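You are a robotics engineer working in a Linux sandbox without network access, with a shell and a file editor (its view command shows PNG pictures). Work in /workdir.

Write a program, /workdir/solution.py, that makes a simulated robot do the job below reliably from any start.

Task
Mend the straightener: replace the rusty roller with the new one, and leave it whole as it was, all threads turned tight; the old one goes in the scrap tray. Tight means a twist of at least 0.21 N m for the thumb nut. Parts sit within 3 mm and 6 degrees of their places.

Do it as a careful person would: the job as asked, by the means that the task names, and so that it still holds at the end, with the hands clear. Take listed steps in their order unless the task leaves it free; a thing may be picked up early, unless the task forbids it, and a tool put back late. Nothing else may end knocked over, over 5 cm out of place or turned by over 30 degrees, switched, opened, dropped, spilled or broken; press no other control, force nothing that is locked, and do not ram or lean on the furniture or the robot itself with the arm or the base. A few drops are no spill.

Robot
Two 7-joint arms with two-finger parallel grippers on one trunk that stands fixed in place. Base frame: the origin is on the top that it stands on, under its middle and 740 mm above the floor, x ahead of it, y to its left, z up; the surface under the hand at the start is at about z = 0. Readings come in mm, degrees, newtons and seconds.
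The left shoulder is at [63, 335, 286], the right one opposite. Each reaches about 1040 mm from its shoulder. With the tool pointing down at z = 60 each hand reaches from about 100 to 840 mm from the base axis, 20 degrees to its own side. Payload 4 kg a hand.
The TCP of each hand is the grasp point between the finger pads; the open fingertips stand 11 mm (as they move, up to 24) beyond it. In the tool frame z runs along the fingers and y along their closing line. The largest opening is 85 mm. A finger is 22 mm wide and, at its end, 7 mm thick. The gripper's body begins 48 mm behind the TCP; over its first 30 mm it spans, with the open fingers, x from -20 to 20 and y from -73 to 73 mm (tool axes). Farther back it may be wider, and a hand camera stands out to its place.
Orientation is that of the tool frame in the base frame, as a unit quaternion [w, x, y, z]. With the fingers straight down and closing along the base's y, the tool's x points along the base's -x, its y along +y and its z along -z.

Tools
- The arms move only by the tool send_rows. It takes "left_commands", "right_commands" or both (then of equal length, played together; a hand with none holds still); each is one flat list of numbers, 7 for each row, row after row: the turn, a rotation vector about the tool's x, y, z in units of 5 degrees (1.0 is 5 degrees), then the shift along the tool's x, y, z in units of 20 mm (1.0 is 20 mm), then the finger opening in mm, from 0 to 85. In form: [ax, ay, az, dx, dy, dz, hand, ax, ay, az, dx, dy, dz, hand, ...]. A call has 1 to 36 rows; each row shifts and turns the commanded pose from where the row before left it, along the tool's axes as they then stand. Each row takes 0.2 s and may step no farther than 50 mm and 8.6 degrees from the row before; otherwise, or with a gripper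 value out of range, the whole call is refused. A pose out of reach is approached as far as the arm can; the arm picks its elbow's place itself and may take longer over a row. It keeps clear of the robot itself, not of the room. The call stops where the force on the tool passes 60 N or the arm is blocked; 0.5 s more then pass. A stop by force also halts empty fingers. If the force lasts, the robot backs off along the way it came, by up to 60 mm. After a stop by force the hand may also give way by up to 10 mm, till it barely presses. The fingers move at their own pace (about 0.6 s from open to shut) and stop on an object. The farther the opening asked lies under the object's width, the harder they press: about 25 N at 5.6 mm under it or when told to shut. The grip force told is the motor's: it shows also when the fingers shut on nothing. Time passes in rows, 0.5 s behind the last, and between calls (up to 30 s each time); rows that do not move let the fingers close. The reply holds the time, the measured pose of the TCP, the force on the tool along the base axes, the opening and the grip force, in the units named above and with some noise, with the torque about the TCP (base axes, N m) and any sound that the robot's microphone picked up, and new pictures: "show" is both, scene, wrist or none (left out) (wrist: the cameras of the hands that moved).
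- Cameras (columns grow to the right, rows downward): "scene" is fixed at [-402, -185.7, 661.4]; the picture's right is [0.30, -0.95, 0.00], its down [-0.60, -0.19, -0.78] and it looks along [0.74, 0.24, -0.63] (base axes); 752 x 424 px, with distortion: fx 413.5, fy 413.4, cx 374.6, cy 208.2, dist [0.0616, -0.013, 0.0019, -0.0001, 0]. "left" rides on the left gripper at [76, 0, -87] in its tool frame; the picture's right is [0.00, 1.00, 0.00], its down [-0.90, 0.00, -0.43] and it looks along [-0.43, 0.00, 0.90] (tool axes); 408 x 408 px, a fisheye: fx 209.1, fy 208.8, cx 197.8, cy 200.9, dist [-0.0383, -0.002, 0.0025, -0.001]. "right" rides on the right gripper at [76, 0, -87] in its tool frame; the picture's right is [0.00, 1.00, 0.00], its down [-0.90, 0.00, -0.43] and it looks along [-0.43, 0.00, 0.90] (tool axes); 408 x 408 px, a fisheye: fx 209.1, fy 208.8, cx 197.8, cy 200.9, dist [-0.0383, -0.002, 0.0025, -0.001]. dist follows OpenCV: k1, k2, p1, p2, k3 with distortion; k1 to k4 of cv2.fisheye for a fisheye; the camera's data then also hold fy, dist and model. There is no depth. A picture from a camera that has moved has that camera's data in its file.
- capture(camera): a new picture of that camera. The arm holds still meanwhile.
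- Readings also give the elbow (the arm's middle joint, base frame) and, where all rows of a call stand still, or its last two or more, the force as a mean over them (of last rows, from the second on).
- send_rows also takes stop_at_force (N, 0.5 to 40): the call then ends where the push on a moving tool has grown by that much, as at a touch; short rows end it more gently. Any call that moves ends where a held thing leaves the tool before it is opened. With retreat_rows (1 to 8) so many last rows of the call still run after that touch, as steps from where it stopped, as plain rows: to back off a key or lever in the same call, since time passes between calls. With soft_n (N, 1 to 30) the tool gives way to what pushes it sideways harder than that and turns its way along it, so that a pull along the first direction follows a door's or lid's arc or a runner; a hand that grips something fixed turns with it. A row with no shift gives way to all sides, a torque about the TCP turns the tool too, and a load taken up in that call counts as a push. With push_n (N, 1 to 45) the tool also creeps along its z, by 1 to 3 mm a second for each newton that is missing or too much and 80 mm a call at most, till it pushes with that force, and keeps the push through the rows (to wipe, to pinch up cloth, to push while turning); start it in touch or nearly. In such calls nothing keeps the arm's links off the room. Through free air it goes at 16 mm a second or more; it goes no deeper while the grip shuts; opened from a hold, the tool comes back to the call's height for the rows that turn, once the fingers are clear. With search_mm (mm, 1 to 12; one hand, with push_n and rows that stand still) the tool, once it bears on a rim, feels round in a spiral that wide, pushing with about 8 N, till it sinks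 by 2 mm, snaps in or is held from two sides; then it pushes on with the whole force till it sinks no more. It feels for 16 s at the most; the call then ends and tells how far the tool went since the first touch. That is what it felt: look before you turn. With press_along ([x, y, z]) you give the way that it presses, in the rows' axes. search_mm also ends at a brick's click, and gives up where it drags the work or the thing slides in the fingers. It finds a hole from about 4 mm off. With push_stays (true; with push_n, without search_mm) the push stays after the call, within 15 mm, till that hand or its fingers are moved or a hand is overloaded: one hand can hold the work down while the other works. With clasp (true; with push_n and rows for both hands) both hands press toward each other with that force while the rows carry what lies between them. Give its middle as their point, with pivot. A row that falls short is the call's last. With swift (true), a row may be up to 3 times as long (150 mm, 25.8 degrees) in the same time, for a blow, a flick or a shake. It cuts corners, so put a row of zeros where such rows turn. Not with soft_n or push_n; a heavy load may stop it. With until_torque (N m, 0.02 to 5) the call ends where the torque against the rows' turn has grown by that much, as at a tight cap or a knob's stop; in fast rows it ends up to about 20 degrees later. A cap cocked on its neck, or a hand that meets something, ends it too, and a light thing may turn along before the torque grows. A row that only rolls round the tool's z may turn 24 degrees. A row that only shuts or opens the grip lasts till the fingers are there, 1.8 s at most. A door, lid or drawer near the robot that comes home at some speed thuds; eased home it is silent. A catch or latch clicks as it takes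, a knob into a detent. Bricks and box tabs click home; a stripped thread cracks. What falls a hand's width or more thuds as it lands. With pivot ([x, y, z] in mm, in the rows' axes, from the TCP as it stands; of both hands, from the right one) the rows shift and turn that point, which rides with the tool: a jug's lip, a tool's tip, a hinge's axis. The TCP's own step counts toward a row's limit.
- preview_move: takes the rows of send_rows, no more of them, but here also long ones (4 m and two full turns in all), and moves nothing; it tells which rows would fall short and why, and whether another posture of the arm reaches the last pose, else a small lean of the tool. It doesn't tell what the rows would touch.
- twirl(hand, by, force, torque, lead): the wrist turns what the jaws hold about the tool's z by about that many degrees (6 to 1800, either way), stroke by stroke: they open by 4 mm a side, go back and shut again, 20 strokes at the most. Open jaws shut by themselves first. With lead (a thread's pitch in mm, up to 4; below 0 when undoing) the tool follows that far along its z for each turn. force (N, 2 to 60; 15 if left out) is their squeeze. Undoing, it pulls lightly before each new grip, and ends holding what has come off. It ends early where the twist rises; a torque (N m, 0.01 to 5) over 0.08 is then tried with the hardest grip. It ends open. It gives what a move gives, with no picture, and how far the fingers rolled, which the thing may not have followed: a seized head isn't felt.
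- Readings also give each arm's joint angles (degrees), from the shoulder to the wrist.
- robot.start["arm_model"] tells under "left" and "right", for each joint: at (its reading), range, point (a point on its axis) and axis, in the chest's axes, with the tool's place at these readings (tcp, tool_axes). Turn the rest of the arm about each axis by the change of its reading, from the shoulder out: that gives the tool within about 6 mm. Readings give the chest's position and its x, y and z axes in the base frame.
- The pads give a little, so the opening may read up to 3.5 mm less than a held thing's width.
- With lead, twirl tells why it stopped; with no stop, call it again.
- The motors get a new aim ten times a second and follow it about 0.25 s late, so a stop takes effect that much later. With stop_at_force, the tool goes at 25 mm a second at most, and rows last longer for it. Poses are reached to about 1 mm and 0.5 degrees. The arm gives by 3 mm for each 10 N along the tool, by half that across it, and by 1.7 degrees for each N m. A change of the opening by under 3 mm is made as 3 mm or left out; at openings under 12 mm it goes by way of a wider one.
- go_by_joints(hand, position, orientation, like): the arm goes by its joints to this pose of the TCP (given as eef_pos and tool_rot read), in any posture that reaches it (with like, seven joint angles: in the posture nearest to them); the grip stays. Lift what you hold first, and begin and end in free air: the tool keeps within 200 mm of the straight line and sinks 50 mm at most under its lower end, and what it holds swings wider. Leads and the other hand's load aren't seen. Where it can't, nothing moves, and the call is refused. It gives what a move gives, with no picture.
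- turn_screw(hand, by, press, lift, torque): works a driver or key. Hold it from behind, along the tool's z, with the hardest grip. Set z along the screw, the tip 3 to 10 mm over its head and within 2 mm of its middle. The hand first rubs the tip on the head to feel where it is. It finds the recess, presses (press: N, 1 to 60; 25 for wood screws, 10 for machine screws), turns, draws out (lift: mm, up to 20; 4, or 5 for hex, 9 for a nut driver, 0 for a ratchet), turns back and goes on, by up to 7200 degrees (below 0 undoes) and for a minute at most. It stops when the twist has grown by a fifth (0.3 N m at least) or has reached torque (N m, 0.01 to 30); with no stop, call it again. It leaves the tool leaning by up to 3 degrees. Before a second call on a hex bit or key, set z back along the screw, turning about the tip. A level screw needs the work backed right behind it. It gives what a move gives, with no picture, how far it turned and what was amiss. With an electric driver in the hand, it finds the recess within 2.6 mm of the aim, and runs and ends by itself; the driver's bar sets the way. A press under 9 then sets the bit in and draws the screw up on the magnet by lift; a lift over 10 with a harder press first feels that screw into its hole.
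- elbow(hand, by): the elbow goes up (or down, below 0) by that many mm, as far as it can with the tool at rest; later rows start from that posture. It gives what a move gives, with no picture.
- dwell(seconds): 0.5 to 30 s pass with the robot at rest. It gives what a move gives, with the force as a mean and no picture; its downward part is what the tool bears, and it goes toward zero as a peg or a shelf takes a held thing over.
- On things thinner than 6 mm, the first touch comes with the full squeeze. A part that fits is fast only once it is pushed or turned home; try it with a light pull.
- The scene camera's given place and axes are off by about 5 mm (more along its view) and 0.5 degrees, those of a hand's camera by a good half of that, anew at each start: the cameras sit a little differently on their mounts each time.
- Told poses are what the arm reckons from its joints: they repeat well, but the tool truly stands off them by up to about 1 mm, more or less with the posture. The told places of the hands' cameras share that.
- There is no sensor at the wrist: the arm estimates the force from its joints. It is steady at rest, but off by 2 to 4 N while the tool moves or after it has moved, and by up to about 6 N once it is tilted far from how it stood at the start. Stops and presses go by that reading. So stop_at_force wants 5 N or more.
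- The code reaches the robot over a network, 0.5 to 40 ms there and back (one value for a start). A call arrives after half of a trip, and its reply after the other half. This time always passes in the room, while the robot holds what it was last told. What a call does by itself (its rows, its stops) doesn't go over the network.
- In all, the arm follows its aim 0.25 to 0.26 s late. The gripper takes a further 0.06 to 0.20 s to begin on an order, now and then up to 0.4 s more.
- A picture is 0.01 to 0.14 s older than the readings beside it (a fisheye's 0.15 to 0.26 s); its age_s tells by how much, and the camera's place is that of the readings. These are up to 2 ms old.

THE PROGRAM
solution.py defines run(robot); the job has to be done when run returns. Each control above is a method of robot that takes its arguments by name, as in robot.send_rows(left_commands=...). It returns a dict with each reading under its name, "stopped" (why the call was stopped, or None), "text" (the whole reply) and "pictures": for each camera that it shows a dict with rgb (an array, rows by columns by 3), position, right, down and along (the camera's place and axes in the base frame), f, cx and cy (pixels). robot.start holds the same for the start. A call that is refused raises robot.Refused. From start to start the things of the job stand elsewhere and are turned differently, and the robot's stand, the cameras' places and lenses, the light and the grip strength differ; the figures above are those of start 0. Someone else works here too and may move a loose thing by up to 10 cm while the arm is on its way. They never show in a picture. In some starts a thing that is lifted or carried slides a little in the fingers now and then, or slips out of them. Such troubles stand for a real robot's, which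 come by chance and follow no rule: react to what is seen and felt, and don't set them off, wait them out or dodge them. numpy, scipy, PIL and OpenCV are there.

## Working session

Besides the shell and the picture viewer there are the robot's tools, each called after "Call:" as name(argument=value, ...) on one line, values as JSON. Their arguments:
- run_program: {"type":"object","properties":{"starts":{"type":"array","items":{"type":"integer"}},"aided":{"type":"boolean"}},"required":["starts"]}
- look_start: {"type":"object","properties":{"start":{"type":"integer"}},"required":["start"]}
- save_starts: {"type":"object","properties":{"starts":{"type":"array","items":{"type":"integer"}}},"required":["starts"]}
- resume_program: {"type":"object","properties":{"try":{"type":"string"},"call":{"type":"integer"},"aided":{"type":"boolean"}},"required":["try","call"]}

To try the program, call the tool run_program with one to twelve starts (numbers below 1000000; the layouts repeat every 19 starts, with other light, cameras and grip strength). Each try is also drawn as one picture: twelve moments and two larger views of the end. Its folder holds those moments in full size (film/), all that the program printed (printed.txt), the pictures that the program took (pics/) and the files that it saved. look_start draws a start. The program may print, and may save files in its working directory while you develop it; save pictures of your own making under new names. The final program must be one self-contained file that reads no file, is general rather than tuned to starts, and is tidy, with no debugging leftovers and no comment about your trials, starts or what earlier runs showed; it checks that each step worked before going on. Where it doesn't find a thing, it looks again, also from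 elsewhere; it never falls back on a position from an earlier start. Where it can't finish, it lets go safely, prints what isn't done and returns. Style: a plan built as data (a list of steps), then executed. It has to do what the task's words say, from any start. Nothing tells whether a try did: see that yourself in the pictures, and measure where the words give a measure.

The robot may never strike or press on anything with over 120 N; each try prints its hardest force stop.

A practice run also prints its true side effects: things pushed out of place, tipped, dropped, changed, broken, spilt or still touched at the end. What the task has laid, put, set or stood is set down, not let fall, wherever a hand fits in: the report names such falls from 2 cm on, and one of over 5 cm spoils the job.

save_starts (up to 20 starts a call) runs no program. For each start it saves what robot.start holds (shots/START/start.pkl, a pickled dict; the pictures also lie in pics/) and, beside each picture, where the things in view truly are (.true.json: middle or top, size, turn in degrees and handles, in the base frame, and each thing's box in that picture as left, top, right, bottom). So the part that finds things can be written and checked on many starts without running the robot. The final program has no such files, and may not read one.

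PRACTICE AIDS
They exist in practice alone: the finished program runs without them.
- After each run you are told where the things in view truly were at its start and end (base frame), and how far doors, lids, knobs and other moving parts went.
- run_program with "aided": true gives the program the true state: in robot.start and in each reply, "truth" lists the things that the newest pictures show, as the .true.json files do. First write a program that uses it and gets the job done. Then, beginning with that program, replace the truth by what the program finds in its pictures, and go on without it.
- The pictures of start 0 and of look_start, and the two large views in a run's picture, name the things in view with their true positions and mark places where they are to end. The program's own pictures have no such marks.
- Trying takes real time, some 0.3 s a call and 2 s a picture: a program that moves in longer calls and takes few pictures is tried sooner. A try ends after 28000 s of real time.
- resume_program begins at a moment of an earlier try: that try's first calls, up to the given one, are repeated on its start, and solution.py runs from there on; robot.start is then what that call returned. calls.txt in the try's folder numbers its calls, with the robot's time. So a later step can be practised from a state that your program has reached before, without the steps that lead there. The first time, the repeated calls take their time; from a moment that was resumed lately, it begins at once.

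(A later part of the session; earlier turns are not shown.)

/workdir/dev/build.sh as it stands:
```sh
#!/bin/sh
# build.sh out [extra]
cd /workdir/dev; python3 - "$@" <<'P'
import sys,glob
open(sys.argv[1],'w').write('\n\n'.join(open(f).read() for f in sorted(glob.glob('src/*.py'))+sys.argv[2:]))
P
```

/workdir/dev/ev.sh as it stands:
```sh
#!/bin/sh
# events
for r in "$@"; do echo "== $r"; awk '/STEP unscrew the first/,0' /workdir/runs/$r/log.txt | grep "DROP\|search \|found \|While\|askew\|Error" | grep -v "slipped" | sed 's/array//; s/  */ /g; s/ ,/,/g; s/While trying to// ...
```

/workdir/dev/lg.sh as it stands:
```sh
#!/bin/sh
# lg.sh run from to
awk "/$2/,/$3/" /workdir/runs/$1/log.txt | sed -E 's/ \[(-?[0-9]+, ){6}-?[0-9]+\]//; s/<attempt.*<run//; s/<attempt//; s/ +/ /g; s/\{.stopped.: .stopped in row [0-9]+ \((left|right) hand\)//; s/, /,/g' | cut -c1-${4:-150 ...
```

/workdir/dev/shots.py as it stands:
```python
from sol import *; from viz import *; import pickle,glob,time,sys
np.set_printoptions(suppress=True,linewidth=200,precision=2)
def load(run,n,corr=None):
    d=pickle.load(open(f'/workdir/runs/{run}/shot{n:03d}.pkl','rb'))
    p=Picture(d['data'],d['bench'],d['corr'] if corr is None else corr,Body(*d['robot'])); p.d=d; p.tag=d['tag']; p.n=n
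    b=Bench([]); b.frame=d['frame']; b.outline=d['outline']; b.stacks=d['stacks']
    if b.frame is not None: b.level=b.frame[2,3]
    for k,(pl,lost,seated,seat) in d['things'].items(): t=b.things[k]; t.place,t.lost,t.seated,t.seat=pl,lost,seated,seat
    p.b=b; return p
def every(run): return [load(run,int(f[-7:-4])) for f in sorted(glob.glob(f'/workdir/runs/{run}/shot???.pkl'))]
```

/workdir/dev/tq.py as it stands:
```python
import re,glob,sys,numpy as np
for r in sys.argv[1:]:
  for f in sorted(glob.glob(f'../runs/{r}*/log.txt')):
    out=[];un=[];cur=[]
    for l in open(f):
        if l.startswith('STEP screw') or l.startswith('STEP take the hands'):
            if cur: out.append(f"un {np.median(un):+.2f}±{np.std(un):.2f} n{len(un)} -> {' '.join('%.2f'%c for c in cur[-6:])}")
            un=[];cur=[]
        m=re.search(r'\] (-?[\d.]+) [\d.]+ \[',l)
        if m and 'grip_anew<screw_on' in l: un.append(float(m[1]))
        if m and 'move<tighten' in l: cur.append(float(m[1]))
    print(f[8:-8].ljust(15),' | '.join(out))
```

```bash
cd /workdir/dev && ./build.sh ../solution.py debug.py && ./build.sh sol.py && python3 -c "import sol" && df -h /workdir | tail -1 && du -sh ../runs
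```

```text
/dev/vda        252G  4.5G   77G   6% /
3.0G	../runs
```

Call:
run_program(starts=[31,38,39,40,41,42,43,44,45,46,47,48], aided=true)

```text
start 31: the program ran to its end; ended at 1134 s after 400 calls; force stops 0; side effects: none; picture: runs/028_start31/film.png
truly, at the start (base frame, mm): roller middle [227.0, 72.0, 30.0], turned -75.0 degrees; roller middle [246.0, 0.0, 30.0], turned -75.0 degrees; roller middle [265.0, -72.0, 30.0], turned -75.0 degrees; roller middle [99.0, -215.0, 10.0], turned -155.0 degrees; roller middle [213.0, -47.0, 30.0], turned -75.0 degrees; bridge plate middle [224.0, -6.0, 71.0], turned -75.0 degrees; black washer middle [175.0, 97.0, 65.0], turned -75.0 degrees; black washer middle [232.0, -120.0, 65.0], turned -75.0 degrees; thumb nut middle [175.0, 97.0, 81.0], turned -75.0 degrees; thumb nut middle [232.0, -120.0, 81.0], turned -75.0 degrees; rusty roller middle [194.0, 25.0, 30.0], turned -75.0 degrees; scrap top [255.0, 354.0, -1.0], turned -60.0 degrees; leaflet middle [481.0, 52.0, 127.0], turned -79.0 degrees; scrap tray middle [255.0, 354.0, 12.0], turned -60.0 degrees
truly, at the end (base frame, mm): roller middle [227.0, 72.0, 30.0], turned -75.0 degrees; roller middle [246.0, 0.0, 30.0], turned -75.0 degrees; roller middle [265.0, -72.0, 30.0], turned -75.0 degrees; roller middle [194.0, 24.0, 30.0], turned 99.0 degrees; roller middle [213.0, -47.0, 30.0], turned -75.0 degrees; bridge plate middle [224.0, -6.0, 71.0], turned -75.0 degrees; black washer middle [174.0, 98.0, 65.0], turned 119.0 degrees; black washer middle [232.0, -119.0, 65.0], turned -75.0 degrees; thumb nut middle [175.0, 97.0, 81.0], turned -51.0 degrees; thumb nut middle [232.0, -120.0, 81.0], turned -54.0 degrees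; rusty roller middle [257.0, 358.0, 14.0], turned -105.0 degrees; scrap top [255.0, 354.0, -1.0], turned -60.0 degrees
The straightener is mended.
cpu 55.1

start 38: the program ran to its end; ended at 1126 s after 429 calls; force stops 0; side effects: none; picture: runs/028_start38/film.png
truly, at the start (base frame, mm): roller middle [260.0, -21.0, 35.0], turned -120.0 degrees; roller middle [222.0, -85.0, 35.0], turned -120.0 degrees; roller middle [184.0, -149.0, 35.0], turned -120.0 degrees; roller middle [4.0, -164.0, 15.0], turned -61.0 degrees; roller middle [165.0, -95.0, 35.0], turned -120.0 degrees; bridge plate middle [203.0, -74.0, 77.0], turned -120.0 degrees; black washer middle [241.0, 34.0, 70.0], turned -120.0 degrees; black washer middle [127.0, -159.0, 70.0], turned -120.0 degrees; thumb nut middle [241.0, 34.0, 86.0], turned -120.0 degrees; thumb nut middle [127.0, -159.0, 89.0], turned -151.0 degrees; rusty roller middle [203.0, -31.0, 35.0], turned -120.0 degrees; scrap top [364.0, 188.0, 4.0], turned -92.0 degrees; leaflet middle [447.0, -196.0, 132.0], turned -119.0 degrees; scrap tray middle [364.0, 188.0, 17.0], turned -92.0 degrees
truly, at the end (base frame, mm): roller middle [260.0, -21.0, 35.0], turned -120.0 degrees; roller middle [222.0, -85.0, 35.0], turned -120.0 degrees; roller middle [184.0, -149.0, 35.0], turned -120.0 degrees; roller middle [203.0, -31.0, 35.0], turned -76.0 degrees; roller middle [165.0, -95.0, 35.0], turned -120.0 degrees; bridge plate middle [203.0, -74.0, 77.0], turned -121.0 degrees; black washer middle [240.0, 34.0, 70.0], turned -105.0 degrees; black washer middle [127.0, -159.0, 70.0], turned 39.0 degrees; thumb nut middle [241.0, 34.0, 86.0], turned -102.0 degrees; thumb nut middle [127.0,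 -159.0, 86.0], turned -9.0 degrees; rusty roller middle [364.0, 187.0, 19.0], turned -32.0 degrees; scrap top [364.0, 188.0, 4.0], turned -92.0 degrees; leaflet middle [447.0, -196.0, 132.0], turned -119.0 degrees
While trying to put the second washer back: the second washer slipped out of the fingers
The straightener is mended.
cpu 52.2

start 39: the program ran to its end; ended at 1197 s after 470 calls; force stops 0; side effects: none; picture: runs/028_start39/film.png
truly, at the start (base frame, mm): roller middle [532.0, 130.0, 27.0], turned -165.0 degrees; roller middle [460.0, 111.0, 27.0], turned -165.0 degrees; roller middle [389.0, 92.0, 27.0], turned -165.0 degrees; roller middle [240.0, 251.0, 7.0], turned -154.0 degrees; roller middle [413.0, 144.0, 27.0], turned -165.0 degrees; bridge plate middle [455.0, 132.0, 69.0], turned -165.0 degrees; black washer middle [557.0, 182.0, 62.0], turned -165.0 degrees; black washer middle [341.0, 125.0, 62.0], turned -165.0 degrees; thumb nut middle [557.0, 182.0, 78.0], turned -165.0 degrees; thumb nut middle [341.0, 125.0, 79.0], turned 47.0 degrees; rusty roller middle [485.0, 163.0, 27.0], turned -165.0 degrees; scrap top [749.0, 123.0, -4.0], turned -163.0 degrees; leaflet middle [452.0, -133.0, 124.0], turned -175.0 degrees
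truly, at the end (base frame, mm): roller middle [532.0, 130.0, 27.0], turned -165.0 degrees; roller middle [460.0, 111.0, 27.0], turned -165.0 degrees; roller middle [389.0, 92.0, 27.0], turned -165.0 degrees; roller middle [485.0, 163.0, 27.0], turned -113.0 degrees; roller middle [413.0, 144.0, 27.0], turned -165.0 degrees; bridge plate middle [455.0, 132.0, 69.0], turned -165.0 degrees; black washer middle [557.0, 182.0, 62.0], turned -151.0 degrees; black washer middle [341.0, 125.0, 62.0], turned 30.0 degrees; thumb nut middle [557.0, 182.0, 78.0], turned -156.0 degrees; thumb nut middle [341.0, 125.0, 78.0], turned -140.0 degrees; rusty roller middle [754.0, 121.0, 11.0], turned 152.0 degrees; scrap top [749.0, 123.0, -4.0], turned -163.0 degrees; leaflet middle [452.0, -133.0, 124.0], turned -175.0 degrees
The straightener is mended.
cpu 45.3

start 40: the program ran to its end; ended at 1012 s after 381 calls; force stops 0; side effects: none; picture: runs/028_start40/film.png
truly, at the start (base frame, mm): roller middle [332.0, -43.0, 30.0], turned -87.0 degrees; roller middle [336.0, -117.0, 30.0], turned -87.0 degrees; roller middle [339.0, -191.0, 30.0], turned -87.0 degrees; roller middle [355.0, -301.0, 10.0], turned 136.0 degrees; roller middle [293.0, -156.0, 30.0], turned -87.0 degrees; bridge plate middle [314.0, -118.0, 71.0], turned -87.0 degrees; black washer middle [286.0, -7.0, 65.0], turned -87.0 degrees; black washer middle [297.0, -231.0, 65.0], turned -87.0 degrees; thumb nut middle [286.0, -7.0, 81.0], turned -87.0 degrees; thumb nut middle [297.0, -231.0, 83.0], turned 127.0 degrees; rusty roller middle [290.0, -82.0, 30.0], turned -87.0 degrees; scrap top [311.0, 226.0, -1.0], turned -85.0 degrees; leaflet middle [615.0, -184.0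, 127.0], turned -77.0 degrees; scrap tray middle [311.0, 226.0, 12.0], turned -85.0 degrees
truly, at the end (base frame, mm): roller middle [332.0, -43.0, 30.0], turned -87.0 degrees; roller middle [336.0, -117.0, 30.0], turned -87.0 degrees; roller middle [339.0, -191.0, 30.0], turned -87.0 degrees; roller middle [290.0, -82.0, 30.0], turned 101.0 degrees; roller middle [293.0, -156.0, 30.0], turned -87.0 degrees; bridge plate middle [314.0, -118.0, 71.0], turned -87.0 degrees; black washer middle [286.0, -6.0, 65.0], turned -91.0 degrees; black washer middle [297.0, -231.0, 65.0], turned -88.0 degrees; thumb nut middle [286.0, -7.0, 81.0], turned -57.0 degrees; thumb nut middle [297.0, -231.0, 81.0], turned -100.0 degrees; rusty roller middle [310.0, 226.0, 14.0], turned -21.0 degrees; scrap top [311.0, 226.0, -1.0], turned -85.0 degrees
The straightener is mended.
cpu 44.5

start 41: the program ran to its end; ended at 1115 s after 440 calls; force stops 0; side effects: none; picture: runs/028_start41/film.png
truly, at the start (base frame, mm): roller middle [249.0, -112.0, 32.0], turned -98.0 degrees; roller middle [238.0, -185.0, 32.0], turned -98.0 degrees; roller middle [228.0, -259.0, 32.0], turned -98.0 degrees; roller middle [116.0, -260.0, 12.0], turned -12.0 degrees; roller middle [190.0, -216.0, 32.0], turned -98.0 degrees; bridge plate middle [217.0, -182.0, 74.0], turned -98.0 degrees; black washer middle [212.0, -68.0, 67.0], turned -98.0 degrees; black washer middle [179.0, -290.0, 67.0], turned -98.0 degrees; thumb nut middle [211.0, -68.0, 85.0], turned 6.0 degrees; thumb nut middle [179.0, -290.0, 84.0], turned 39.0 degrees; rusty roller middle [200.0, -142.0, 32.0], turned -98.0 degrees; scrap top [217.0, 104.0, 1.0], turned -127.0 degrees; leaflet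 middle [519.0, -313.0, 130.0], turned -103.0 degrees; scrap tray middle [217.0, 104.0, 15.0], turned -127.0 degrees
truly, at the end (base frame, mm): roller middle [249.0, -112.0, 32.0], turned -98.0 degrees; roller middle [238.0, -185.0, 32.0], turned -98.0 degrees; roller middle [228.0, -259.0, 32.0], turned -98.0 degrees; roller middle [200.0, -143.0, 32.0], turned 155.0 degrees; roller middle [190.0, -216.0, 32.0], turned -98.0 degrees; bridge plate middle [217.0, -183.0, 74.0], turned -98.0 degrees; black washer middle [211.0, -67.0, 67.0], turned -101.0 degrees; black washer middle [178.0, -290.0, 67.0], turned -23.0 degrees; thumb nut middle [211.0, -68.0, 84.0], turned -20.0 degrees; thumb nut middle [179.0, -290.0, 84.0], turned -17.0 degrees; rusty roller middle [216.0, 102.0, 16.0], turned -51.0 degrees; scrap top [218.0, 104.0, 1.0], turned -127.0 degrees
The straightener is mended.
cpu 39.0

start 42: the program ran to its end; ended at 1521 s after 507 calls; force stops 0; side effects: none; picture: runs/028_start42/film.png
truly, at the start (base frame, mm): roller middle [272.0, 133.0, 25.0], turned -103.0 degrees; roller middle [256.0, 61.0, 25.0], turned -103.0 degrees; roller middle [239.0, -11.0, 25.0], turned -103.0 degrees; roller middle [98.0, -1.0, 5.0], turned 74.0 degrees; roller middle [204.0, 35.0, 25.0], turned -103.0 degrees; bridge plate middle [234.0, 66.0, 67.0], turned -103.0 degrees; black washer middle [238.0, 180.0, 61.0], turned -103.0 degrees; black washer middle [187.0, -38.0, 61.0], turned -103.0 degrees; thumb nut middle [238.0, 180.0, 77.0], turned 60.0 degrees; thumb nut middle [187.0, -38.0, 77.0], turned -103.0 degrees; rusty roller middle [221.0, 107.0, 25.0], turned -103.0 degrees; scrap top [367.0, 325.0, -6.0],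 turned -89.0 degrees; leaflet middle [496.0, -35.0, 123.0], turned -93.0 degrees; scrap tray middle [367.0, 325.0, 8.0], turned -89.0 degrees
truly, at the end (base frame, mm): roller middle [272.0, 133.0, 25.0], turned -103.0 degrees; roller middle [256.0, 61.0, 25.0], turned -103.0 degrees; roller middle [239.0, -11.0, 25.0], turned -103.0 degrees; roller middle [221.0, 107.0, 25.0], turned 115.0 degrees; roller middle [204.0, 35.0, 25.0], turned -103.0 degrees; bridge plate middle [234.0, 66.0, 67.0], turned -103.0 degrees; black washer middle [238.0, 181.0, 61.0], turned -78.0 degrees; black washer middle [187.0, -38.0, 61.0], turned -103.0 degrees; thumb nut middle [238.0, 180.0, 77.0], turned -168.0 degrees; thumb nut middle [187.0, -38.0, 77.0], turned -83.0 degrees; rusty roller middle [369.0, 322.0, 9.0], turned -14.0 degrees; scrap top [367.0, 325.0, -6.0], turned -89.0 degrees
While trying to unscrew the first nut: the first nut slipped out of the fingers
While trying to unscrew the first nut: the right hand has lost its hold
While trying to take off the first washer: the first washer slipped out of the fingers
The straightener is mended.
cpu 435.2

start 43: the program ran to its end; ended at 1160 s after 450 calls; force stops 0; side effects: none; picture: runs/028_start43/film.png
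truly, at the start (base frame, mm): roller middle [561.0, 70.0, 25.0], turned -170.0 degrees; roller middle [488.0, 57.0, 25.0], turned -170.0 degrees; roller middle [415.0, 43.0, 25.0], turned -170.0 degrees; roller middle [249.0, -97.0, 5.0], turned 172.0 degrees; roller middle [443.0, 93.0, 25.0], turned -170.0 degrees; bridge plate middle [484.0, 78.0, 67.0], turned -170.0 degrees; black washer middle [590.0, 120.0, 61.0], turned -170.0 degrees; black washer middle [370.0, 80.0, 61.0], turned -170.0 degrees; thumb nut middle [590.0, 120.0, 78.0], turned -163.0 degrees; thumb nut middle [370.0, 80.0, 77.0], turned -170.0 degrees; rusty roller middle [516.0, 107.0, 25.0], turned -170.0 degrees; scrap top [856.0, 185.0, -6.0], turned -172.0 degrees; leaflet middle [485.0, -214.0, 123.0], turned -166.0 degrees
truly, at the end (base frame, mm): roller middle [561.0, 70.0, 25.0], turned -170.0 degrees; roller middle [488.0, 57.0, 25.0], turned -170.0 degrees; roller middle [415.0, 43.0, 25.0], turned -170.0 degrees; roller middle [516.0, 107.0, 25.0], turned 159.0 degrees; roller middle [443.0, 93.0, 25.0], turned -170.0 degrees; bridge plate middle [484.0, 78.0, 67.0], turned -170.0 degrees; black washer middle [590.0, 120.0, 60.0], turned -169.0 degrees; black washer middle [370.0, 80.0, 60.0], turned -168.0 degrees; thumb nut middle [590.0, 120.0, 77.0], turned 172.0 degrees; thumb nut middle [370.0, 80.0, 77.0], turned -159.0 degrees; rusty roller middle [835.0, 180.0, 9.0], turned 178.0 degrees; scrap top [856.0, 185.0, -6.0], turned -172.0 degrees; leaflet middle [485.0, -214.0, 123.0], turned -166.0 degrees
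The straightener is mended.
cpu 61.5

start 44: the program ran to its end; ended at 1184 s after 423 calls; force stops 0; side effects: none; picture: runs/028_start44/film.png
truly, at the start (base frame, mm): roller middle [246.0, 80.0, 26.0], turned -104.0 degrees; roller middle [228.0, 8.0, 26.0], turned -104.0 degrees; roller middle [209.0, -64.0, 26.0], turned -104.0 degrees; roller middle [127.0, -218.0, 6.0], turned 180.0 degrees; roller middle [176.0, -17.0, 26.0], turned -104.0 degrees; bridge plate middle [206.0, 13.0, 67.0], turned -104.0 degrees; black washer middle [213.0, 127.0, 61.0], turned -104.0 degrees; black washer middle [157.0, -90.0, 61.0], turned -104.0 degrees; thumb nut middle [213.0, 127.0, 77.0], turned -104.0 degrees; thumb nut middle [157.0, -90.0, 78.0], turned 53.0 degrees; rusty roller middle [194.0, 55.0, 26.0], turned -104.0 degrees; scrap top [377.0, 292.0, -5.0], turned -83.0 degrees; scrap tray middle [377.0, 292.0, 8.0], turned -83.0 degrees; leaflet middle [536.0, -33.0, 123.0], turned -108.0 degrees
truly, at the end (base frame, mm): roller middle [246.0, 80.0, 26.0], turned -104.0 degrees; roller middle [228.0, 8.0, 26.0], turned -104.0 degrees; roller middle [209.0, -64.0, 26.0], turned -104.0 degrees; roller middle [194.0, 54.0, 26.0], turned 142.0 degrees; roller middle [176.0, -17.0, 26.0], turned -104.0 degrees; bridge plate middle [206.0, 14.0, 67.0], turned -104.0 degrees; black washer middle [212.0, 128.0, 61.0], turned -106.0 degrees; black washer middle [157.0, -90.0, 61.0], turned -103.0 degrees; thumb nut middle [213.0, 127.0, 77.0], turned -92.0 degrees; thumb nut middle [157.0, -90.0, 77.0], turned -97.0 degrees; rusty roller middle [378.0, 294.0, 10.0], turned -113.0 degrees; scrap top [377.0, 292.0, -5.0],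 turned -83.0 degrees
The straightener is mended.
cpu 70.1

start 45: the program ran to its end; ended at 1057 s after 391 calls; force stops 0; side effects: none; picture: runs/028_start45/film.png
truly, at the start (base frame, mm): roller middle [488.0, -43.0, 31.0], turned 176.0 degrees; roller middle [414.0, -38.0, 31.0], turned 176.0 degrees; roller middle [340.0, -32.0, 31.0], turned 176.0 degrees; roller middle [282.0, 95.0, 11.0], turned -90.0 degrees; roller middle [380.0, 9.0, 31.0], turned 176.0 degrees; bronze collar middle [380.0, 9.0, 50.0], turned 176.0 degrees; bridge plate middle [415.0, -16.0, 72.0], turned 176.0 degrees; black washer middle [529.0, -2.0, 66.0], turned 176.0 degrees; black washer middle [305.0, 14.0, 66.0], turned 176.0 degrees; thumb nut middle [529.0, -2.0, 84.0], turned -174.0 degrees; thumb nut middle [305.0, 14.0, 85.0], turned 103.0 degrees; rusty roller middle [454.0, 3.0, 31.0], turned 176.0 degrees; scrap top [721.0, -143.0, 0.0], turned -148.0 degrees; leaflet middle [388.0, -255.0, 128.0], turned 172.0 degrees; scrap tray middle [721.0, -143.0, 13.0], turned -148.0 degrees
truly, at the end (base frame, mm): roller middle [488.0, -43.0, 31.0], turned 176.0 degrees; roller middle [414.0, -38.0, 31.0], turned 176.0 degrees; roller middle [340.0, -32.0, 31.0], turned 176.0 degrees; roller middle [454.0, 4.0, 31.0], turned -161.0 degrees; roller middle [380.0, 9.0, 31.0], turned 176.0 degrees; bridge plate middle [415.0, -16.0, 73.0], turned 176.0 degrees; black washer middle [529.0, -1.0, 66.0], turned 175.0 degrees; black washer middle [305.0, 14.0, 66.0], turned 174.0 degrees; thumb nut middle [529.0, -2.0, 82.0], turned 160.0 degrees; thumb nut middle [305.0, 14.0, 82.0], turned -121.0 degrees; rusty roller middle [720.0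, -140.0, 15.0], turned -163.0 degrees; scrap top [721.0, -143.0, 0.0], turned -148.0 degrees; leaflet middle [388.0, -255.0, 128.0], turned 172.0 degrees
The straightener is mended.
cpu 65.7

start 46: the program ran to its end; ended at 1132 s after 410 calls; force stops 0; side effects: none; picture: runs/028_start46/film.png
truly, at the start (base frame, mm): roller middle [532.0, -38.0, 29.0], turned 177.0 degrees; roller middle [458.0, -34.0, 29.0], turned 177.0 degrees; roller middle [384.0, -31.0, 29.0], turned 177.0 degrees; roller middle [260.0, -54.0, 9.0], turned -88.0 degrees; roller middle [423.0, 11.0, 29.0], turned 177.0 degrees; bridge plate middle [459.0, -12.0, 71.0], turned 177.0 degrees; black washer middle [572.0, 4.0, 64.0], turned 177.0 degrees; black washer middle [348.0, 15.0, 64.0], turned 177.0 degrees; thumb nut middle [572.0, 4.0, 81.0], turned 177.0 degrees; thumb nut middle [348.0, 15.0, 82.0], turned -78.0 degrees; rusty roller middle [497.0, 8.0, 29.0], turned 177.0 degrees; scrap top [742.0, -86.0, -2.0], turned 164.0 degrees; leaflet middle [437.0, -347.0, 127.0], turned 177.0 degrees
truly, at the end (base frame, mm): roller middle [532.0, -38.0, 29.0], turned 177.0 degrees; roller middle [458.0, -34.0, 29.0], turned 177.0 degrees; roller middle [384.0, -31.0, 29.0], turned 177.0 degrees; roller middle [497.0, 8.0, 29.0], turned -66.0 degrees; roller middle [423.0, 11.0, 29.0], turned 177.0 degrees; bridge plate middle [460.0, -13.0, 71.0], turned 177.0 degrees; black washer middle [572.0, 4.0, 64.0], turned 126.0 degrees; black washer middle [348.0, 15.0, 64.0], turned -180.0 degrees; thumb nut middle [572.0, 4.0, 81.0], turned -165.0 degrees; thumb nut middle [348.0, 15.0, 81.0], turned -103.0 degrees; rusty roller middle [742.0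, -85.0, 13.0], turned 0.0 degrees; scrap top [742.0, -86.0, -2.0], turned 164.0 degrees; leaflet middle [437.0, -347.0, 127.0], turned 177.0 degrees
While trying to put the first washer back: the first washer slipped out of the fingers
The straightener is mended.
cpu 74.0

start 47: the program ran to its end; ended at 1202 s after 424 calls; force stops 0; side effects: none; picture: runs/028_start47/film.png
truly, at the start (base frame, mm): roller middle [334.0, 111.0, 27.0], turned -131.0 degrees; roller middle [285.0, 55.0, 27.0], turned -131.0 degrees; roller middle [236.0, 0.0, 27.0], turned -131.0 degrees; roller middle [75.0, -69.0, 7.0], turned -12.0 degrees; roller middle [228.0, 56.0, 27.0], turned -131.0 degrees; bridge plate middle [269.0, 69.0, 68.0], turned -131.0 degrees; black washer middle [326.0, 168.0, 62.0], turned -131.0 degrees; black washer middle [178.0, 0.0, 62.0], turned -131.0 degrees; thumb nut middle [326.0, 168.0, 79.0], turned -17.0 degrees; thumb nut middle [178.0, 0.0, 79.0], turned -32.0 degrees; rusty roller middle [277.0, 112.0, 27.0], turned -131.0 degrees; scrap top [523.0, 135.0, -4.0], turned -151.0 degrees; leaflet middle [443.0, -240.0, 124.0], turned -130.0 degrees; scrap tray middle [523.0, 135.0, 9.0], turned -151.0 degrees
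truly, at the end (base frame, mm): roller middle [334.0, 111.0, 27.0], turned -131.0 degrees; roller middle [285.0, 55.0, 27.0], turned -131.0 degrees; roller middle [236.0, 0.0, 27.0], turned -131.0 degrees; roller middle [276.0, 112.0, 27.0], turned 68.0 degrees; roller middle [228.0, 56.0, 27.0], turned -131.0 degrees; bridge plate middle [269.0, 70.0, 69.0], turned -132.0 degrees; black washer middle [326.0, 169.0, 62.0], turned -135.0 degrees; black washer middle [177.0, 0.0, 62.0], turned -131.0 degrees; thumb nut middle [326.0, 168.0, 78.0], turned 2.0 degrees; thumb nut middle [178.0, 0.0, 78.0], turned -19.0 degrees; rusty roller middle [521.0, 134.0, 11.0], turned -131.0 degrees; scrap top [523.0, 135.0, -4.0], turned -151.0 degrees; leaflet middle [443.0, -240.0, 124.0], turned -130.0 degrees
While trying to put the rusty roller in the scrap tray: the rusty roller slipped out of the fingers
The straightener is mended.
cpu 52.9

start 48: the program ran to its end; ended at 1092 s after 436 calls; force stops 0; side effects: none; picture: runs/028_start48/film.png
truly, at the start (base frame, mm): roller middle [338.0, -85.0, 31.0], turned -91.0 degrees; roller middle [337.0, -159.0, 31.0], turned -91.0 degrees; roller middle [336.0, -233.0, 31.0], turned -91.0 degrees; roller middle [148.0, -140.0, 11.0], turned -83.0 degrees; roller middle [292.0, -196.0, 31.0], turned -91.0 degrees; bridge plate middle [315.0, -159.0, 73.0], turned -91.0 degrees; black washer middle [294.0, -47.0, 67.0], turned -91.0 degrees; black washer middle [291.0, -271.0, 67.0], turned -91.0 degrees; thumb nut middle [294.0, -47.0, 83.0], turned -91.0 degrees; thumb nut middle [291.0, -271.0, 85.0], turned -168.0 degrees; rusty roller middle [293.0, -122.0, 31.0], turned -91.0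 degrees; scrap top [426.0, 212.0, 0.0], turned -120.0 degrees; leaflet middle [611.0, -122.0, 129.0], turned -95.0 degrees; scrap tray middle [426.0, 212.0, 14.0], turned -120.0 degrees
truly, at the end (base frame, mm): roller middle [338.0, -85.0, 31.0], turned -91.0 degrees; roller middle [337.0, -159.0, 31.0], turned -91.0 degrees; roller middle [336.0, -233.0, 31.0], turned -91.0 degrees; roller middle [293.0, -122.0, 31.0], turned -87.0 degrees; roller middle [292.0, -196.0, 31.0], turned -91.0 degrees; bridge plate middle [315.0, -159.0, 73.0], turned -90.0 degrees; black washer middle [293.0, -47.0, 67.0], turned -93.0 degrees; black washer middle [291.0, -271.0, 67.0], turned -88.0 degrees; thumb nut middle [294.0, -47.0, 83.0], turned -88.0 degrees; thumb nut middle [291.0, -271.0, 83.0], turned 168.0 degrees; rusty roller middle [426.0, 213.0, 15.0], turned -13.0 degrees; scrap top [426.0, 212.0, 0.0], turned -120.0 degrees
The straightener is mended.
cpu 38.3
```

```bash
cd /workdir/dev && ./ev.sh 028_start42 028_start38 028_start46 028_start47; python3 tq.py 028
```

```text
== 028_start42
 unscrew the first nut: the right hand has lost its hold
 search first nut True [12] (([223.43, 250.27, 16.5 ]), 90) sure 0.65 cpu 29.5
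 search first nut True [13, 14] (([206.85, 231.85, 9.88]), 68) sure 0.44 cpu 8.7
 askew [206.47 233.72 0.71] 69 0.53
 search first nut True [15, 16] (([222.71, 250.59, 16.5 ]), 90) sure 0.67 cpu 73.8
 search first nut True [17, 18] (([203.54, 232.24, 16.5 ]), 90) sure 0.44 cpu 9.5
 askew [204.98 231.81 -0.54] 82 0.52
 search first nut True [19, 20] (([222.99, 247.87, 9.88]), 68) sure 0.59 cpu 91.5
 search first nut True [21, 22] (([206.96, 231.22, 9.88]), 68) sure 0.43 cpu 9.9
 askew [206.55 233.18 -0.43] 67 0.51
 search first nut True [23, 24] (([221.09, 247.34, 9.88]), 68) sure 0.60 cpu 77.4
 search first nut True [25, 26] (([213.86, 215.18, 9.88]), 68) sure 0.46 cpu 8.5
 askew [213.81 215.02 3.38] 73 0.53
 search first nut True [27, 28] (([223.09, 228.17, 0. ]), 0) sure 0.51 cpu 64.5
 search first nut True [29, 30] (([217.75, 246.76, 9.88]), 68) sure 0.48 cpu 11.7
 askew [217.82 246.83 -1.06] 53 0.72
 found first nut [217.82 246.83 -1.06] err [-3.81 1.32 0.22] tilt 53/59
 search first washer True [35] (([160.19, 193.71, 0. ]), 0) sure 0.84 cpu 0.8
 search first washer True [36, 37] (([160.8, 192.96, 0. ]), 0) sure 0.90 cpu 0.2
 askew [160.41 193.01 -10.56] 3 0.91
 found first washer [160.8 192.96 -9.4 ] err [ 0.8 -0.04 0.1 ] tilt 0/0
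== 028_start38
 search first washer False [25] (([299.73, -41.53, 0. ]), 0) sure 0.35 cpu 0.4
 search first washer False [26, 27] (([339.02, -51.37, 0. ]), 0) sure 0.82 cpu 1.9
 found first washer [339.02 -51.37 0.1 ] err [11.02 -2.37 0.6 ] tilt 0/0
 search second washer True [51] (([ 188.81, -249.53, 0. ]), 0) sure 0.82 cpu 0.6
 search second washer True [52, 53] (([ 187.22, -249.49, 0. ]), 0) sure 0.95 cpu 0.2
 askew [ 187.99 -249.4 -1.68] 2 0.98
 found second washer [ 187.22 -249.49 0.1 ] err [-0.78 -0.49 0.6 ] tilt 0/0
== 028_start46
 search first washer True [45] (([519.15, -97.06, 0. ]), 0) sure 0.88 cpu 0.9
 search first washer True [46, 47] (([519.48, -97.86, 0. ]), 0) sure 0.90 cpu 0.3
 askew [519.11 -97.58 -6.51] 1 0.92
 found first washer [519.48 -97.86 -5.5 ] err [ 0.48 -0.86 -0. ] tilt 0/0
== 028_start47
 search rusty roller True [32] (([275.52, 111.48, 20. ]), 0) sure 0.83 cpu 0.1
 search rusty roller True [33, 34] (([276.03, 111.5, 20. ]), 0) sure 0.79 cpu 6.3
 askew [275.74 111.33 11.36] 1 0.84
 found rusty roller [275.94 111.49 12. ] err [-0.06 -0.51 -0. ] tilt 0/0
028_start31     un -0.18±0.04 n11 -> 0.19 0.24 0.38 0.36 0.35 0.55 | un -0.15±0.07 n11 -> 0.28 0.32 0.28 0.43 0.56
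028_start38     un +0.10±0.05 n11 -> 0.26 0.35 0.62 0.59 0.74 0.69 | un +0.13±0.07 n11 -> 0.61 0.65 0.49 0.52 0.72 1.09
028_start39     un -0.09±0.09 n15 -> 0.06 0.22 0.43 0.32 0.58 0.70 | un -0.10±0.08 n13 -> -0.06 -0.16 0.22 0.46 0.34 0.66
028_start40     un +0.00±0.05 n11 -> 0.41 0.54 0.42 0.77 | un +0.00±0.06 n11 -> 0.60 0.59 0.39 0.18 0.67
028_start41     un +0.01±0.06 n11 -> 0.40 0.53 0.62 0.72 | un +0.03±0.07 n18 -> 0.47 0.46 0.39 0.41 0.32 0.28
028_start42     un -0.10±0.10 n11 -> 0.18 0.17 0.15 0.37 0.43 0.51 | un -0.12±0.11 n12 -> -0.03 0.18 0.29 0.28 0.59 0.50
028_start43     un -0.07±0.08 n12 -> -0.12 -0.16 0.33 0.22 0.65 0.73 | un -0.07±0.05 n14 -> 0.52 0.34 0.29 0.37 0.47 0.61
028_start44     un -0.05±0.11 n11 -> 0.41 0.34 0.53 0.51 | un -0.04±0.10 n11 -> 0.33 0.15 0.46 0.69 0.76
028_start45     un +0.07±0.07 n11 -> 0.57 0.35 0.51 0.56 0.63 0.77 | un +0.05±0.10 n12 -> 0.64 0.55 0.49 0.48 0.59 0.68
028_start46     un +0.10±0.04 n11 -> 0.47 0.52 0.74 0.66 0.78 | un +0.11±0.05 n11 -> 0.55 0.47 0.57 0.75 0.79
028_start47     un -0.06±0.07 n11 -> 0.38 0.35 0.42 0.23 0.47 0.66 | un -0.01±0.06 n11 -> 0.53 0.48 0.71
028_start48     un -0.11±0.07 n13 -> 0.03 -0.06 0.51 0.57 0.24 0.60 | un -0.12±0.11 n13 -> -0.06 0.12 -0.10 0.73 0.35 0.64
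```

```bash
cd /workdir/dev && ./lg.sh 028_start42 "STEP unscrew the first" "shot 15" 170 | tail -32; ./lg.sh 028_start41 "STEP screw the second" "STEP take the hands" 110 | tail -28; cat show.py; python3 - <<'E'
import pickle
for n in (11,12,13,14,17,18,29,30,31):
    d=pickle.load(open(f'/workdir/runs/028_start42/shot{n:03d}.pkl','rb'))
    print(n,d['tag'],[ (t['centre'],t.get('tilt'),t['yaw']) for t in d['truth'] if t['name']=='thumb nut'])
E
```

```text
 #49 125.5 r se grip_anew<unscrew [238.5,180.0,96.8] [-0.9,-0.2,0.0] -0.14 32.8 
 #50 131.3 r se unscrew [238.2,179.9,97.3] [0.2,4.2,-9.4] -0.08 32.8 
 #51 138.9 r se grip_anew<unscrew [237.7,180.1,97.5] [-0.5,1.1,0.3] 0.01 32.4 
 #52 144.6 r se unscrew [238.8,179.9,98.3] [0.8,-1.4,-11.9] -0.19 32.4 
 #53 152.3 r se grip_anew<unscrew [238.0,180.4,97.5] [-1.8,0.0,0.7] -0.07 32.4 
 #54 158.0 r se unscrew [238.7,180.1,98.2] [0.4,-2.1,-11.8] -0.13 32.4 
 #55 165.3 r se grip_anew<unscrew [238.0,180.4,98.8] [-1.0,0.5,0.2] -0.01 32.8 
 #56 171.1 r se unscrew [239.0,180.0,99.5] [1.6,-0.9,-11.6] 0.01 32.8 
 #57 178.7 r se grip_anew<unscrew [238.2,180.3,99.8] [-0.8,0.7,-0.1] 0.02 32.4 
 #58 184.4 r se unscrew [238.5,180.0,100.6] [-1.0,1.0,-12.0] -0.09 32.4 
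 #59 192.1 r se grip_anew<unscrew [238.5,179.9,100.7] [0.7,0.1,1.1] -0.04 32.4 
 #60 197.8 r se unscrew [238.4,180.0,101.2] [-1.2,1.0,-8.9] -0.03 32.4 
 #61 205.1 r se grip_anew<unscrew [238.7,179.9,101.0] [-0.6,0.2,0.2] -0.27 32.8 
 #62 211.0 r se unscrew [238.3,180.3,106.1] [-0.6,1.0,-0.1] -0.01 32.8 
 #63 213.3 r se lift<unscrew [238.6,180.2,148.0] [-0.8,0.6,-0.7] -0.07 32.8 
 #64 218.3 r go go<reach [224.4,255.9,90.9] [-0.5,-0.2,-0.2] -0.23 32.8 
 #65 219.1 r se move<go [224.0,256.8,65.0] [-0.2,-0.4,0.5] -0.23 29.6 
While trying to unscrew the first nut: the first nut slipped out of the fingers
 #67 220.8 r se move<free_hands [223.9,255.4,72.8] [0.9,0.9,-0.2] -0.05 24.1 : the held thing left the tool; the commanded pose is now the measured one'}
While trying to unscrew the first nut: the right hand has lost its hold
 #68 221.7 r se move<free_hands [223.9,254.9,125.8] [-0.1,0.4,-1.6] -0.07 24.1 
 #69 222.9 r go go<reach [223.9,255.4,180.6] [-0.7,0.6,0.2] -0.05 24.1 
 shot 12 right recover
 search first nut True [12] (array([223.43,250.27,16.5 ]),90) sure 0.65 cpu 29.5
 #72 258.1 r go go<reach [223.1,250.3,121.3] [0.3,-0.5,0.1] 0.03 24.1 
 shot 13 right look_round<examine<find<recover
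 #75 267.4 r go go<reach [223.5,250.0,121.0] [-0.1,0.5,-0.1] -0.26 24.1 
 shot 14 right look_round<examine<find<recover
 search first nut True [13,14] (array([206.85,231.85,9.88]),68) sure 0.44 cpu 8.7
 askew [206.47 233.72 0.71] 69 0.53
 #78 282.0 r go go<reach [224.3,256.1,181.0] [0.5,1.7,-0.1] -0.03 24.1 
 shot 15 right views<find<recover
 #412 1061.3 l se screw_on [177.8,-289.5,99.2] [-0.9,-1.3,0.7] -0.03 32.6 {'head pan,tilt': [2.8,68.8]}
 #413 1066.7 l se grip_anew<screw_on [177.7,-289.9,99.1] [-1.4,-1.2,0.6] 0.1 32.6 {'head pan,tilt': [2.8,68.8]
 #414 1070.6 l se screw_on [177.5,-289.2,98.8] [-0.5,0.0,1.5] 0.04 32.6 {'head pan,tilt': [2.8,68.8]}
 #415 1076.1 l se grip_anew<screw_on [177.8,-289.3,98.3] [-1.6,-0.3,0.6] 0.01 32.3 {'head pan,tilt': [2.8,68.8
 #416 1080.8 l se screw_on [177.9,-289.4,98.1] [0.8,-1.0,-0.3] 0.03 32.3 {'head pan,tilt': [2.8,68.8]}
 #417 1086.8 l se grip_anew<screw_on [177.9,-289.5,98.2] [-0.2,-0.5,0.9] 0.03 32.0 {'head pan,tilt': [2.8,68.8
 #418 1089.1 l se screw_on [177.7,-289.5,98.1] [0.5,0.2,2.4] -0.24 32.0 : torque','head pan,tilt': [2.8,68.8]}
 #419 1092.8 l se grip_anew<screw_on [177.8,-289.5,102.8] [-0.1,-0.3,0.0] -0.01 32.6 {'head pan,tilt': [2.8,68
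 #420 1093.5 l se move<tighten [177.9,-289.5,102.8] [-0.1,-1.3,0.2] 0.54 32.6 {'head pan,tilt': [2.8,68.8]}
 #421 1094.2 l se move<tighten [177.9,-289.4,102.7] [0.5,-1.0,-0.3] 0.43 32.6 {'head pan,tilt': [2.8,68.8]}
 #422 1095.0 l se move<tighten [177.9,-289.3,102.7] [0.2,-0.5,0.2] 0.36 32.6 {'head pan,tilt': [2.8,68.8]}
 #423 1095.7 l se move<tighten [178.0,-289.3,102.7] [-0.3,1.7,1.9] 0.27 32.6 {'head pan,tilt': [2.8,68.8]}
 #424 1096.4 l se move<tighten [177.8,-289.7,102.7] [-0.6,-0.2,0.8] 0.11 32.3 {'head pan,tilt': [2.8,68.8]}
 #425 1097.6 l se move<tighten [177.9,-289.6,102.7] [-0.7,0.3,1.5] 0.05 32.0 {'head pan,tilt': [2.8,68.8]}
 #426 1098.3 l se move<tighten [177.9,-289.5,102.7] [-0.2,-0.4,0.3] 0.4 32.0 {'head pan,tilt': [2.8,68.8]}
 #427 1099.0 l se move<tighten [178.0,-289.4,102.7] [-0.3,-0.3,0.3] 0.48 32.0 {'head pan,tilt': [2.8,68.8]}
 #428 1099.7 l se move<tighten [178.0,-289.4,102.7] [0.0,-0.8,0.3] 0.64 32.3 {'head pan,tilt': [2.8,68.8]}
 #429 1100.4 l se move<tighten [178.1,-289.3,102.7] [-0.5,-0.2,1.0] 0.49 32.3 {'head pan,tilt': [2.8,68.8]}
 #430 1101.1 l se move<tighten [177.7,-289.8,102.6] [-1.3,0.7,0.8] 0.47 32.6 {'head pan,tilt': [2.8,68.8]}
 #431 1101.8 l se move<tighten [177.7,-289.8,102.6] [-0.2,-0.2,0.3] 0.46 32.6 {'head pan,tilt': [2.8,68.8]}
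 #432 1102.5 l se move<tighten [177.9,-289.6,102.6] [-0.7,0.2,0.3] 0.39 32.6 {'head pan,tilt': [2.8,68.8]}
 #433 1103.2 l se move<tighten [177.9,-289.6,102.6] [-0.4,-0.2,1.0] 0.41 32.6 {'head pan,tilt': [2.8,68.8]}
 #434 1104.0 l se move<tighten [177.8,-289.7,102.6] [0.0,-0.5,0.4] 0.32 32.6 {'head pan,tilt': [2.8,68.8]}
 #435 1104.7 l se move<tighten [177.8,-289.6,102.6] [0.2,-0.6,0.6] 0.28 32.3 {'head pan,tilt': [2.8,68.8]}
 #436 1106.3 l se let_go<screw_on [178.0,-289.9,144.9] [0.3,-0.4,-0.9] -0.17 46.1 {'head pan,tilt': [2.8,68.8]
 shot 57 left screw_on
 nut [ 0. 0. -0.48]
STEP take the hands clear
from shots import *
# show.py run n:thing ...   (thing may be empty for whole picture)
tiles=[]; size=380; cols=5
for a in sys.argv[1:]:
    if a.startswith('size='): size=int(a[5:]); cols=1900//size; continue
    if '_start' in a: run=a; continue
    n,_,name=a.partition(':'); p=load(run,int(n)); b=p.b
    if not name:
        outs=[Outline(p,t.kind,t.place,b.solids(t)) for t in b.things.values() if not t.lost]
        if b.outline is not None:
            class O: pixels=p.project(np.vstack([np.linspace([*a,0],[*c,0],30) for a,c in zip(b.outline,np.roll(b.outline,1,0))]))
            outs.append(O)
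        h,w=p.rgb.shape[:2]; tiles.append(draw(p,outs,size,half=w/2,centre=np.array([w/2,h/2]),text=f'{run} {n} {p.tag[:30]}')); continue
    t=[t for k,t in b.things.items() if k.replace(' ','').startswith(name)][0]
    x,q=find_near(t.kind,p,t.place,b.solids(t)); o=Outline(p,t.kind,x,b.solids(t))
    pts=apply(x,t.kind.skin); pts=pts[p.shows(pts,b.solids(t)+t.kind.body.at(x))]
    tiles.append(draw(p,[o],size,text='%s %s %s\n%.2f q%.2f c%.2f s%.2f %s'%(run,n,p.tag[:25],q,o.quality(),colour_match(t.kind,p,x,b.solids(t)),o.share,np.median(p.at(p.chroma,pts),0)-p.bench if len(pts) else '')))
sheet(tiles,min(cols,len(tiles)))
11 grasp_nut<unscrew<attempt<attempt [([238.0, 180.0, 77.0], 0, 60.0), ([187.0, -38.0, 77.0], 0, -103.0)]
12 recover<attempt<attempt<run [([221.0, 236.0, 6.0], 59, 164.0), ([187.0, -38.0, 77.0], 0, -103.0)]
13 look_round<examine<find<recover [([221.0, 236.0, 6.0], 59, 164.0), ([187.0, -38.0, 77.0], 0, -103.0)]
14 look_round<examine<find<recover [([221.0, 236.0, 6.0], 59, 164.0), ([187.0, -38.0, 77.0], 0, -103.0)]
17 look_round<examine<find<recover [([221.0, 236.0, 6.0], 59, 164.0), ([187.0, -38.0, 77.0], 0, -103.0)]
18 look_round<examine<find<recover [([221.0, 236.0, 6.0], 59, 164.0), ([187.0, -38.0, 77.0], 0, -103.0)]
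29 look_round<examine<find<recover [([221.0, 236.0, 6.0], 59, 164.0), ([187.0, -38.0, 77.0], 0, -103.0)]
30 look_round<examine<find<recover [([221.0, 236.0, 6.0], 59, 164.0), ([187.0, -38.0, 77.0], 0, -103.0)]
31 approach<take<stand_on_bench<unscrew [([221.0, 236.0, 6.0], 59, 164.0), ([187.0, -38.0, 77.0], 0, -103.0)]
```

```bash
cd /workdir/dev && ./lg.sh 028_start41 "STEP screw the second" "#412" 130 | sed "s/{'head.*//" | tail -42; python3 show.py size=600 028_start42 13 14 31
```

```text
 #373 902.5 l se lift<take [401.7,15.4,71.1] [-0.8,0.5,-1.1] -0.11 32.0 
 #374 903.6 l se move<go [401.9,15.0,97.3] [0.3,-0.9,-0.4] -0.03 32.0 
 #375 909.0 l go go<reach [209.5,-258.1,130.7] [-0.7,-1.3,-0.4] 0.04 32.0 
 #376 909.9 l se move<go [177.9,-290.0,129.9] [-0.4,-0.7,-1.2] 0.07 32.0 
 #377 912.0 l se catch_thread<screw_on [177.4,-290.0,130.0] [0.7,-0.4,-0.9] 0.12 32.0 
 shot 56 left measure_grip<catch_thread<screw_on
 near black moved [ 0.33 -0.87 0. ] sure 0.60
 grip second nut [-0.8 0.51 32.4 ] err [-0.09 0.1 -2.3 ] tilt 0/0
 #380 913.8 l se move<lower_onto_seat [177.8,-289.1,119.0] [0.2,0.0,-0.7] 0.13 32.0 
 #381 916.1 l se feel<lower_onto_seat [178.0,-288.6,109.4] [0.3,2.0,7.4] 0.12 32.0 
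 short -1.00
 #382 920.0 l se catch_thread<screw_on [178.2,-290.1,109.1] [-0.5,3.8,11.8] 0.08 31.7 
 #383 920.8 l se move<catch_thread [178.2,-290.1,109.1] [0.1,0.2,3.4] 0.08 31.7 
 #384 921.9 l se catch_thread<screw_on [178.5,-289.9,104.0] [0.2,-0.4,0.4] -0.04 45.4 
 #385 927.5 l se grip_anew<screw_on [177.7,-289.9,105.0] [1.1,0.1,-0.1] -0.07 32.3 
 #386 932.6 l se screw_on [177.4,-289.3,104.6] [-2.5,2.0,-0.1] 0.13 32.0 
 #387 937.9 l se grip_anew<screw_on [177.8,-289.8,104.6] [0.7,-1.0,-0.6] 0.03 32.6 
 #388 941.8 l se screw_on [177.6,-289.3,104.5] [-0.5,-0.7,-0.5] -0.06 32.6 
 #389 947.3 l se grip_anew<screw_on [178.0,-289.8,103.8] [0.1,-0.2,-0.2] 0.03 32.6 
 #390 951.2 l se screw_on [177.5,-289.2,103.7] [-0.3,-0.6,0.7] 0.06 32.6 
 #391 956.8 l se grip_anew<screw_on [177.7,-290.0,103.3] [-1.6,-1.4,-0.1] 0.06 32.6 
 #392 960.7 l se screw_on [177.5,-289.1,103.1] [-3.0,2.2,0.9] 0.08 32.6 
 #393 965.8 l se grip_anew<screw_on [177.8,-290.0,102.8] [-1.2,0.6,1.0] 0.18 32.3 
 #394 969.7 l se screw_on [177.5,-289.2,102.9] [-3.8,2.0,1.0] 0.07 32.3 
 #395 975.5 l se grip_anew<screw_on [177.8,-289.7,103.0] [0.4,-1.2,2.0] 0.04 31.7 
 #396 979.4 l se screw_on [177.8,-289.5,102.8] [-1.4,-0.6,-0.2] 0.03 31.7 
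 #397 985.2 l se grip_anew<screw_on [177.8,-290.0,101.7] [0.4,-0.5,-0.2] -0.05 32.3 
 #398 989.9 l se screw_on [177.7,-289.2,101.4] [0.0,-1.0,0.6] 0.12 32.3 
 #399 995.2 l se grip_anew<screw_on [177.8,-289.8,101.8] [-0.1,-1.0,0.5] 0.1 32.6 
 #400 999.1 l se screw_on [177.6,-289.3,101.5] [0.2,-0.8,0.2] -0.01 32.6 
 #401 1004.6 l se grip_anew<screw_on [177.8,-289.2,100.9] [-0.1,-0.4,-0.3] 0.05 32.6 
 #402 1008.6 l se screw_on [178.0,-289.7,100.7] [-0.6,0.5,0.0] 0.08 32.6 
 #403 1013.9 l se grip_anew<screw_on [177.7,-290.0,100.7] [0.4,-1.0,0.9] 0.12 32.6 
 #404 1017.8 l se screw_on [177.5,-289.1,100.4] [-2.0,2.4,0.1] 0.11 32.6 
 #405 1023.6 l se grip_anew<screw_on [177.8,-289.8,100.6] [-0.4,-1.1,0.1] 0.07 32.0 
 #406 1027.5 l se screw_on [177.7,-289.4,100.4] [1.4,-0.5,-0.3] 0.11 32.0 
 #407 1033.4 l se grip_anew<screw_on [177.8,-289.7,100.1] [0.7,-0.9,0.3] -0.12 32.0 
 #408 1039.3 l se screw_on [177.7,-289.2,99.9] [-0.6,-0.5,0.3] -0.05 32.0 
 #409 1045.1 l se grip_anew<screw_on [177.8,-289.6,100.0] [0.1,-1.2,0.1] -0.03 32.3 
 #410 1050.6 l se screw_on [177.7,-289.2,99.8] [-0.4,-0.9,-0.3] 0.07 32.3 
 #411 1056.6 l se grip_anew<screw_on [177.9,-289.3,99.7] [-0.7,-0.7,0.9] -0.06 32.6 
 #412 1061.3 l se screw_on [177.8,-289.5,99.2] [-0.9,-1.3,0.7] -0.03 32.6 
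```

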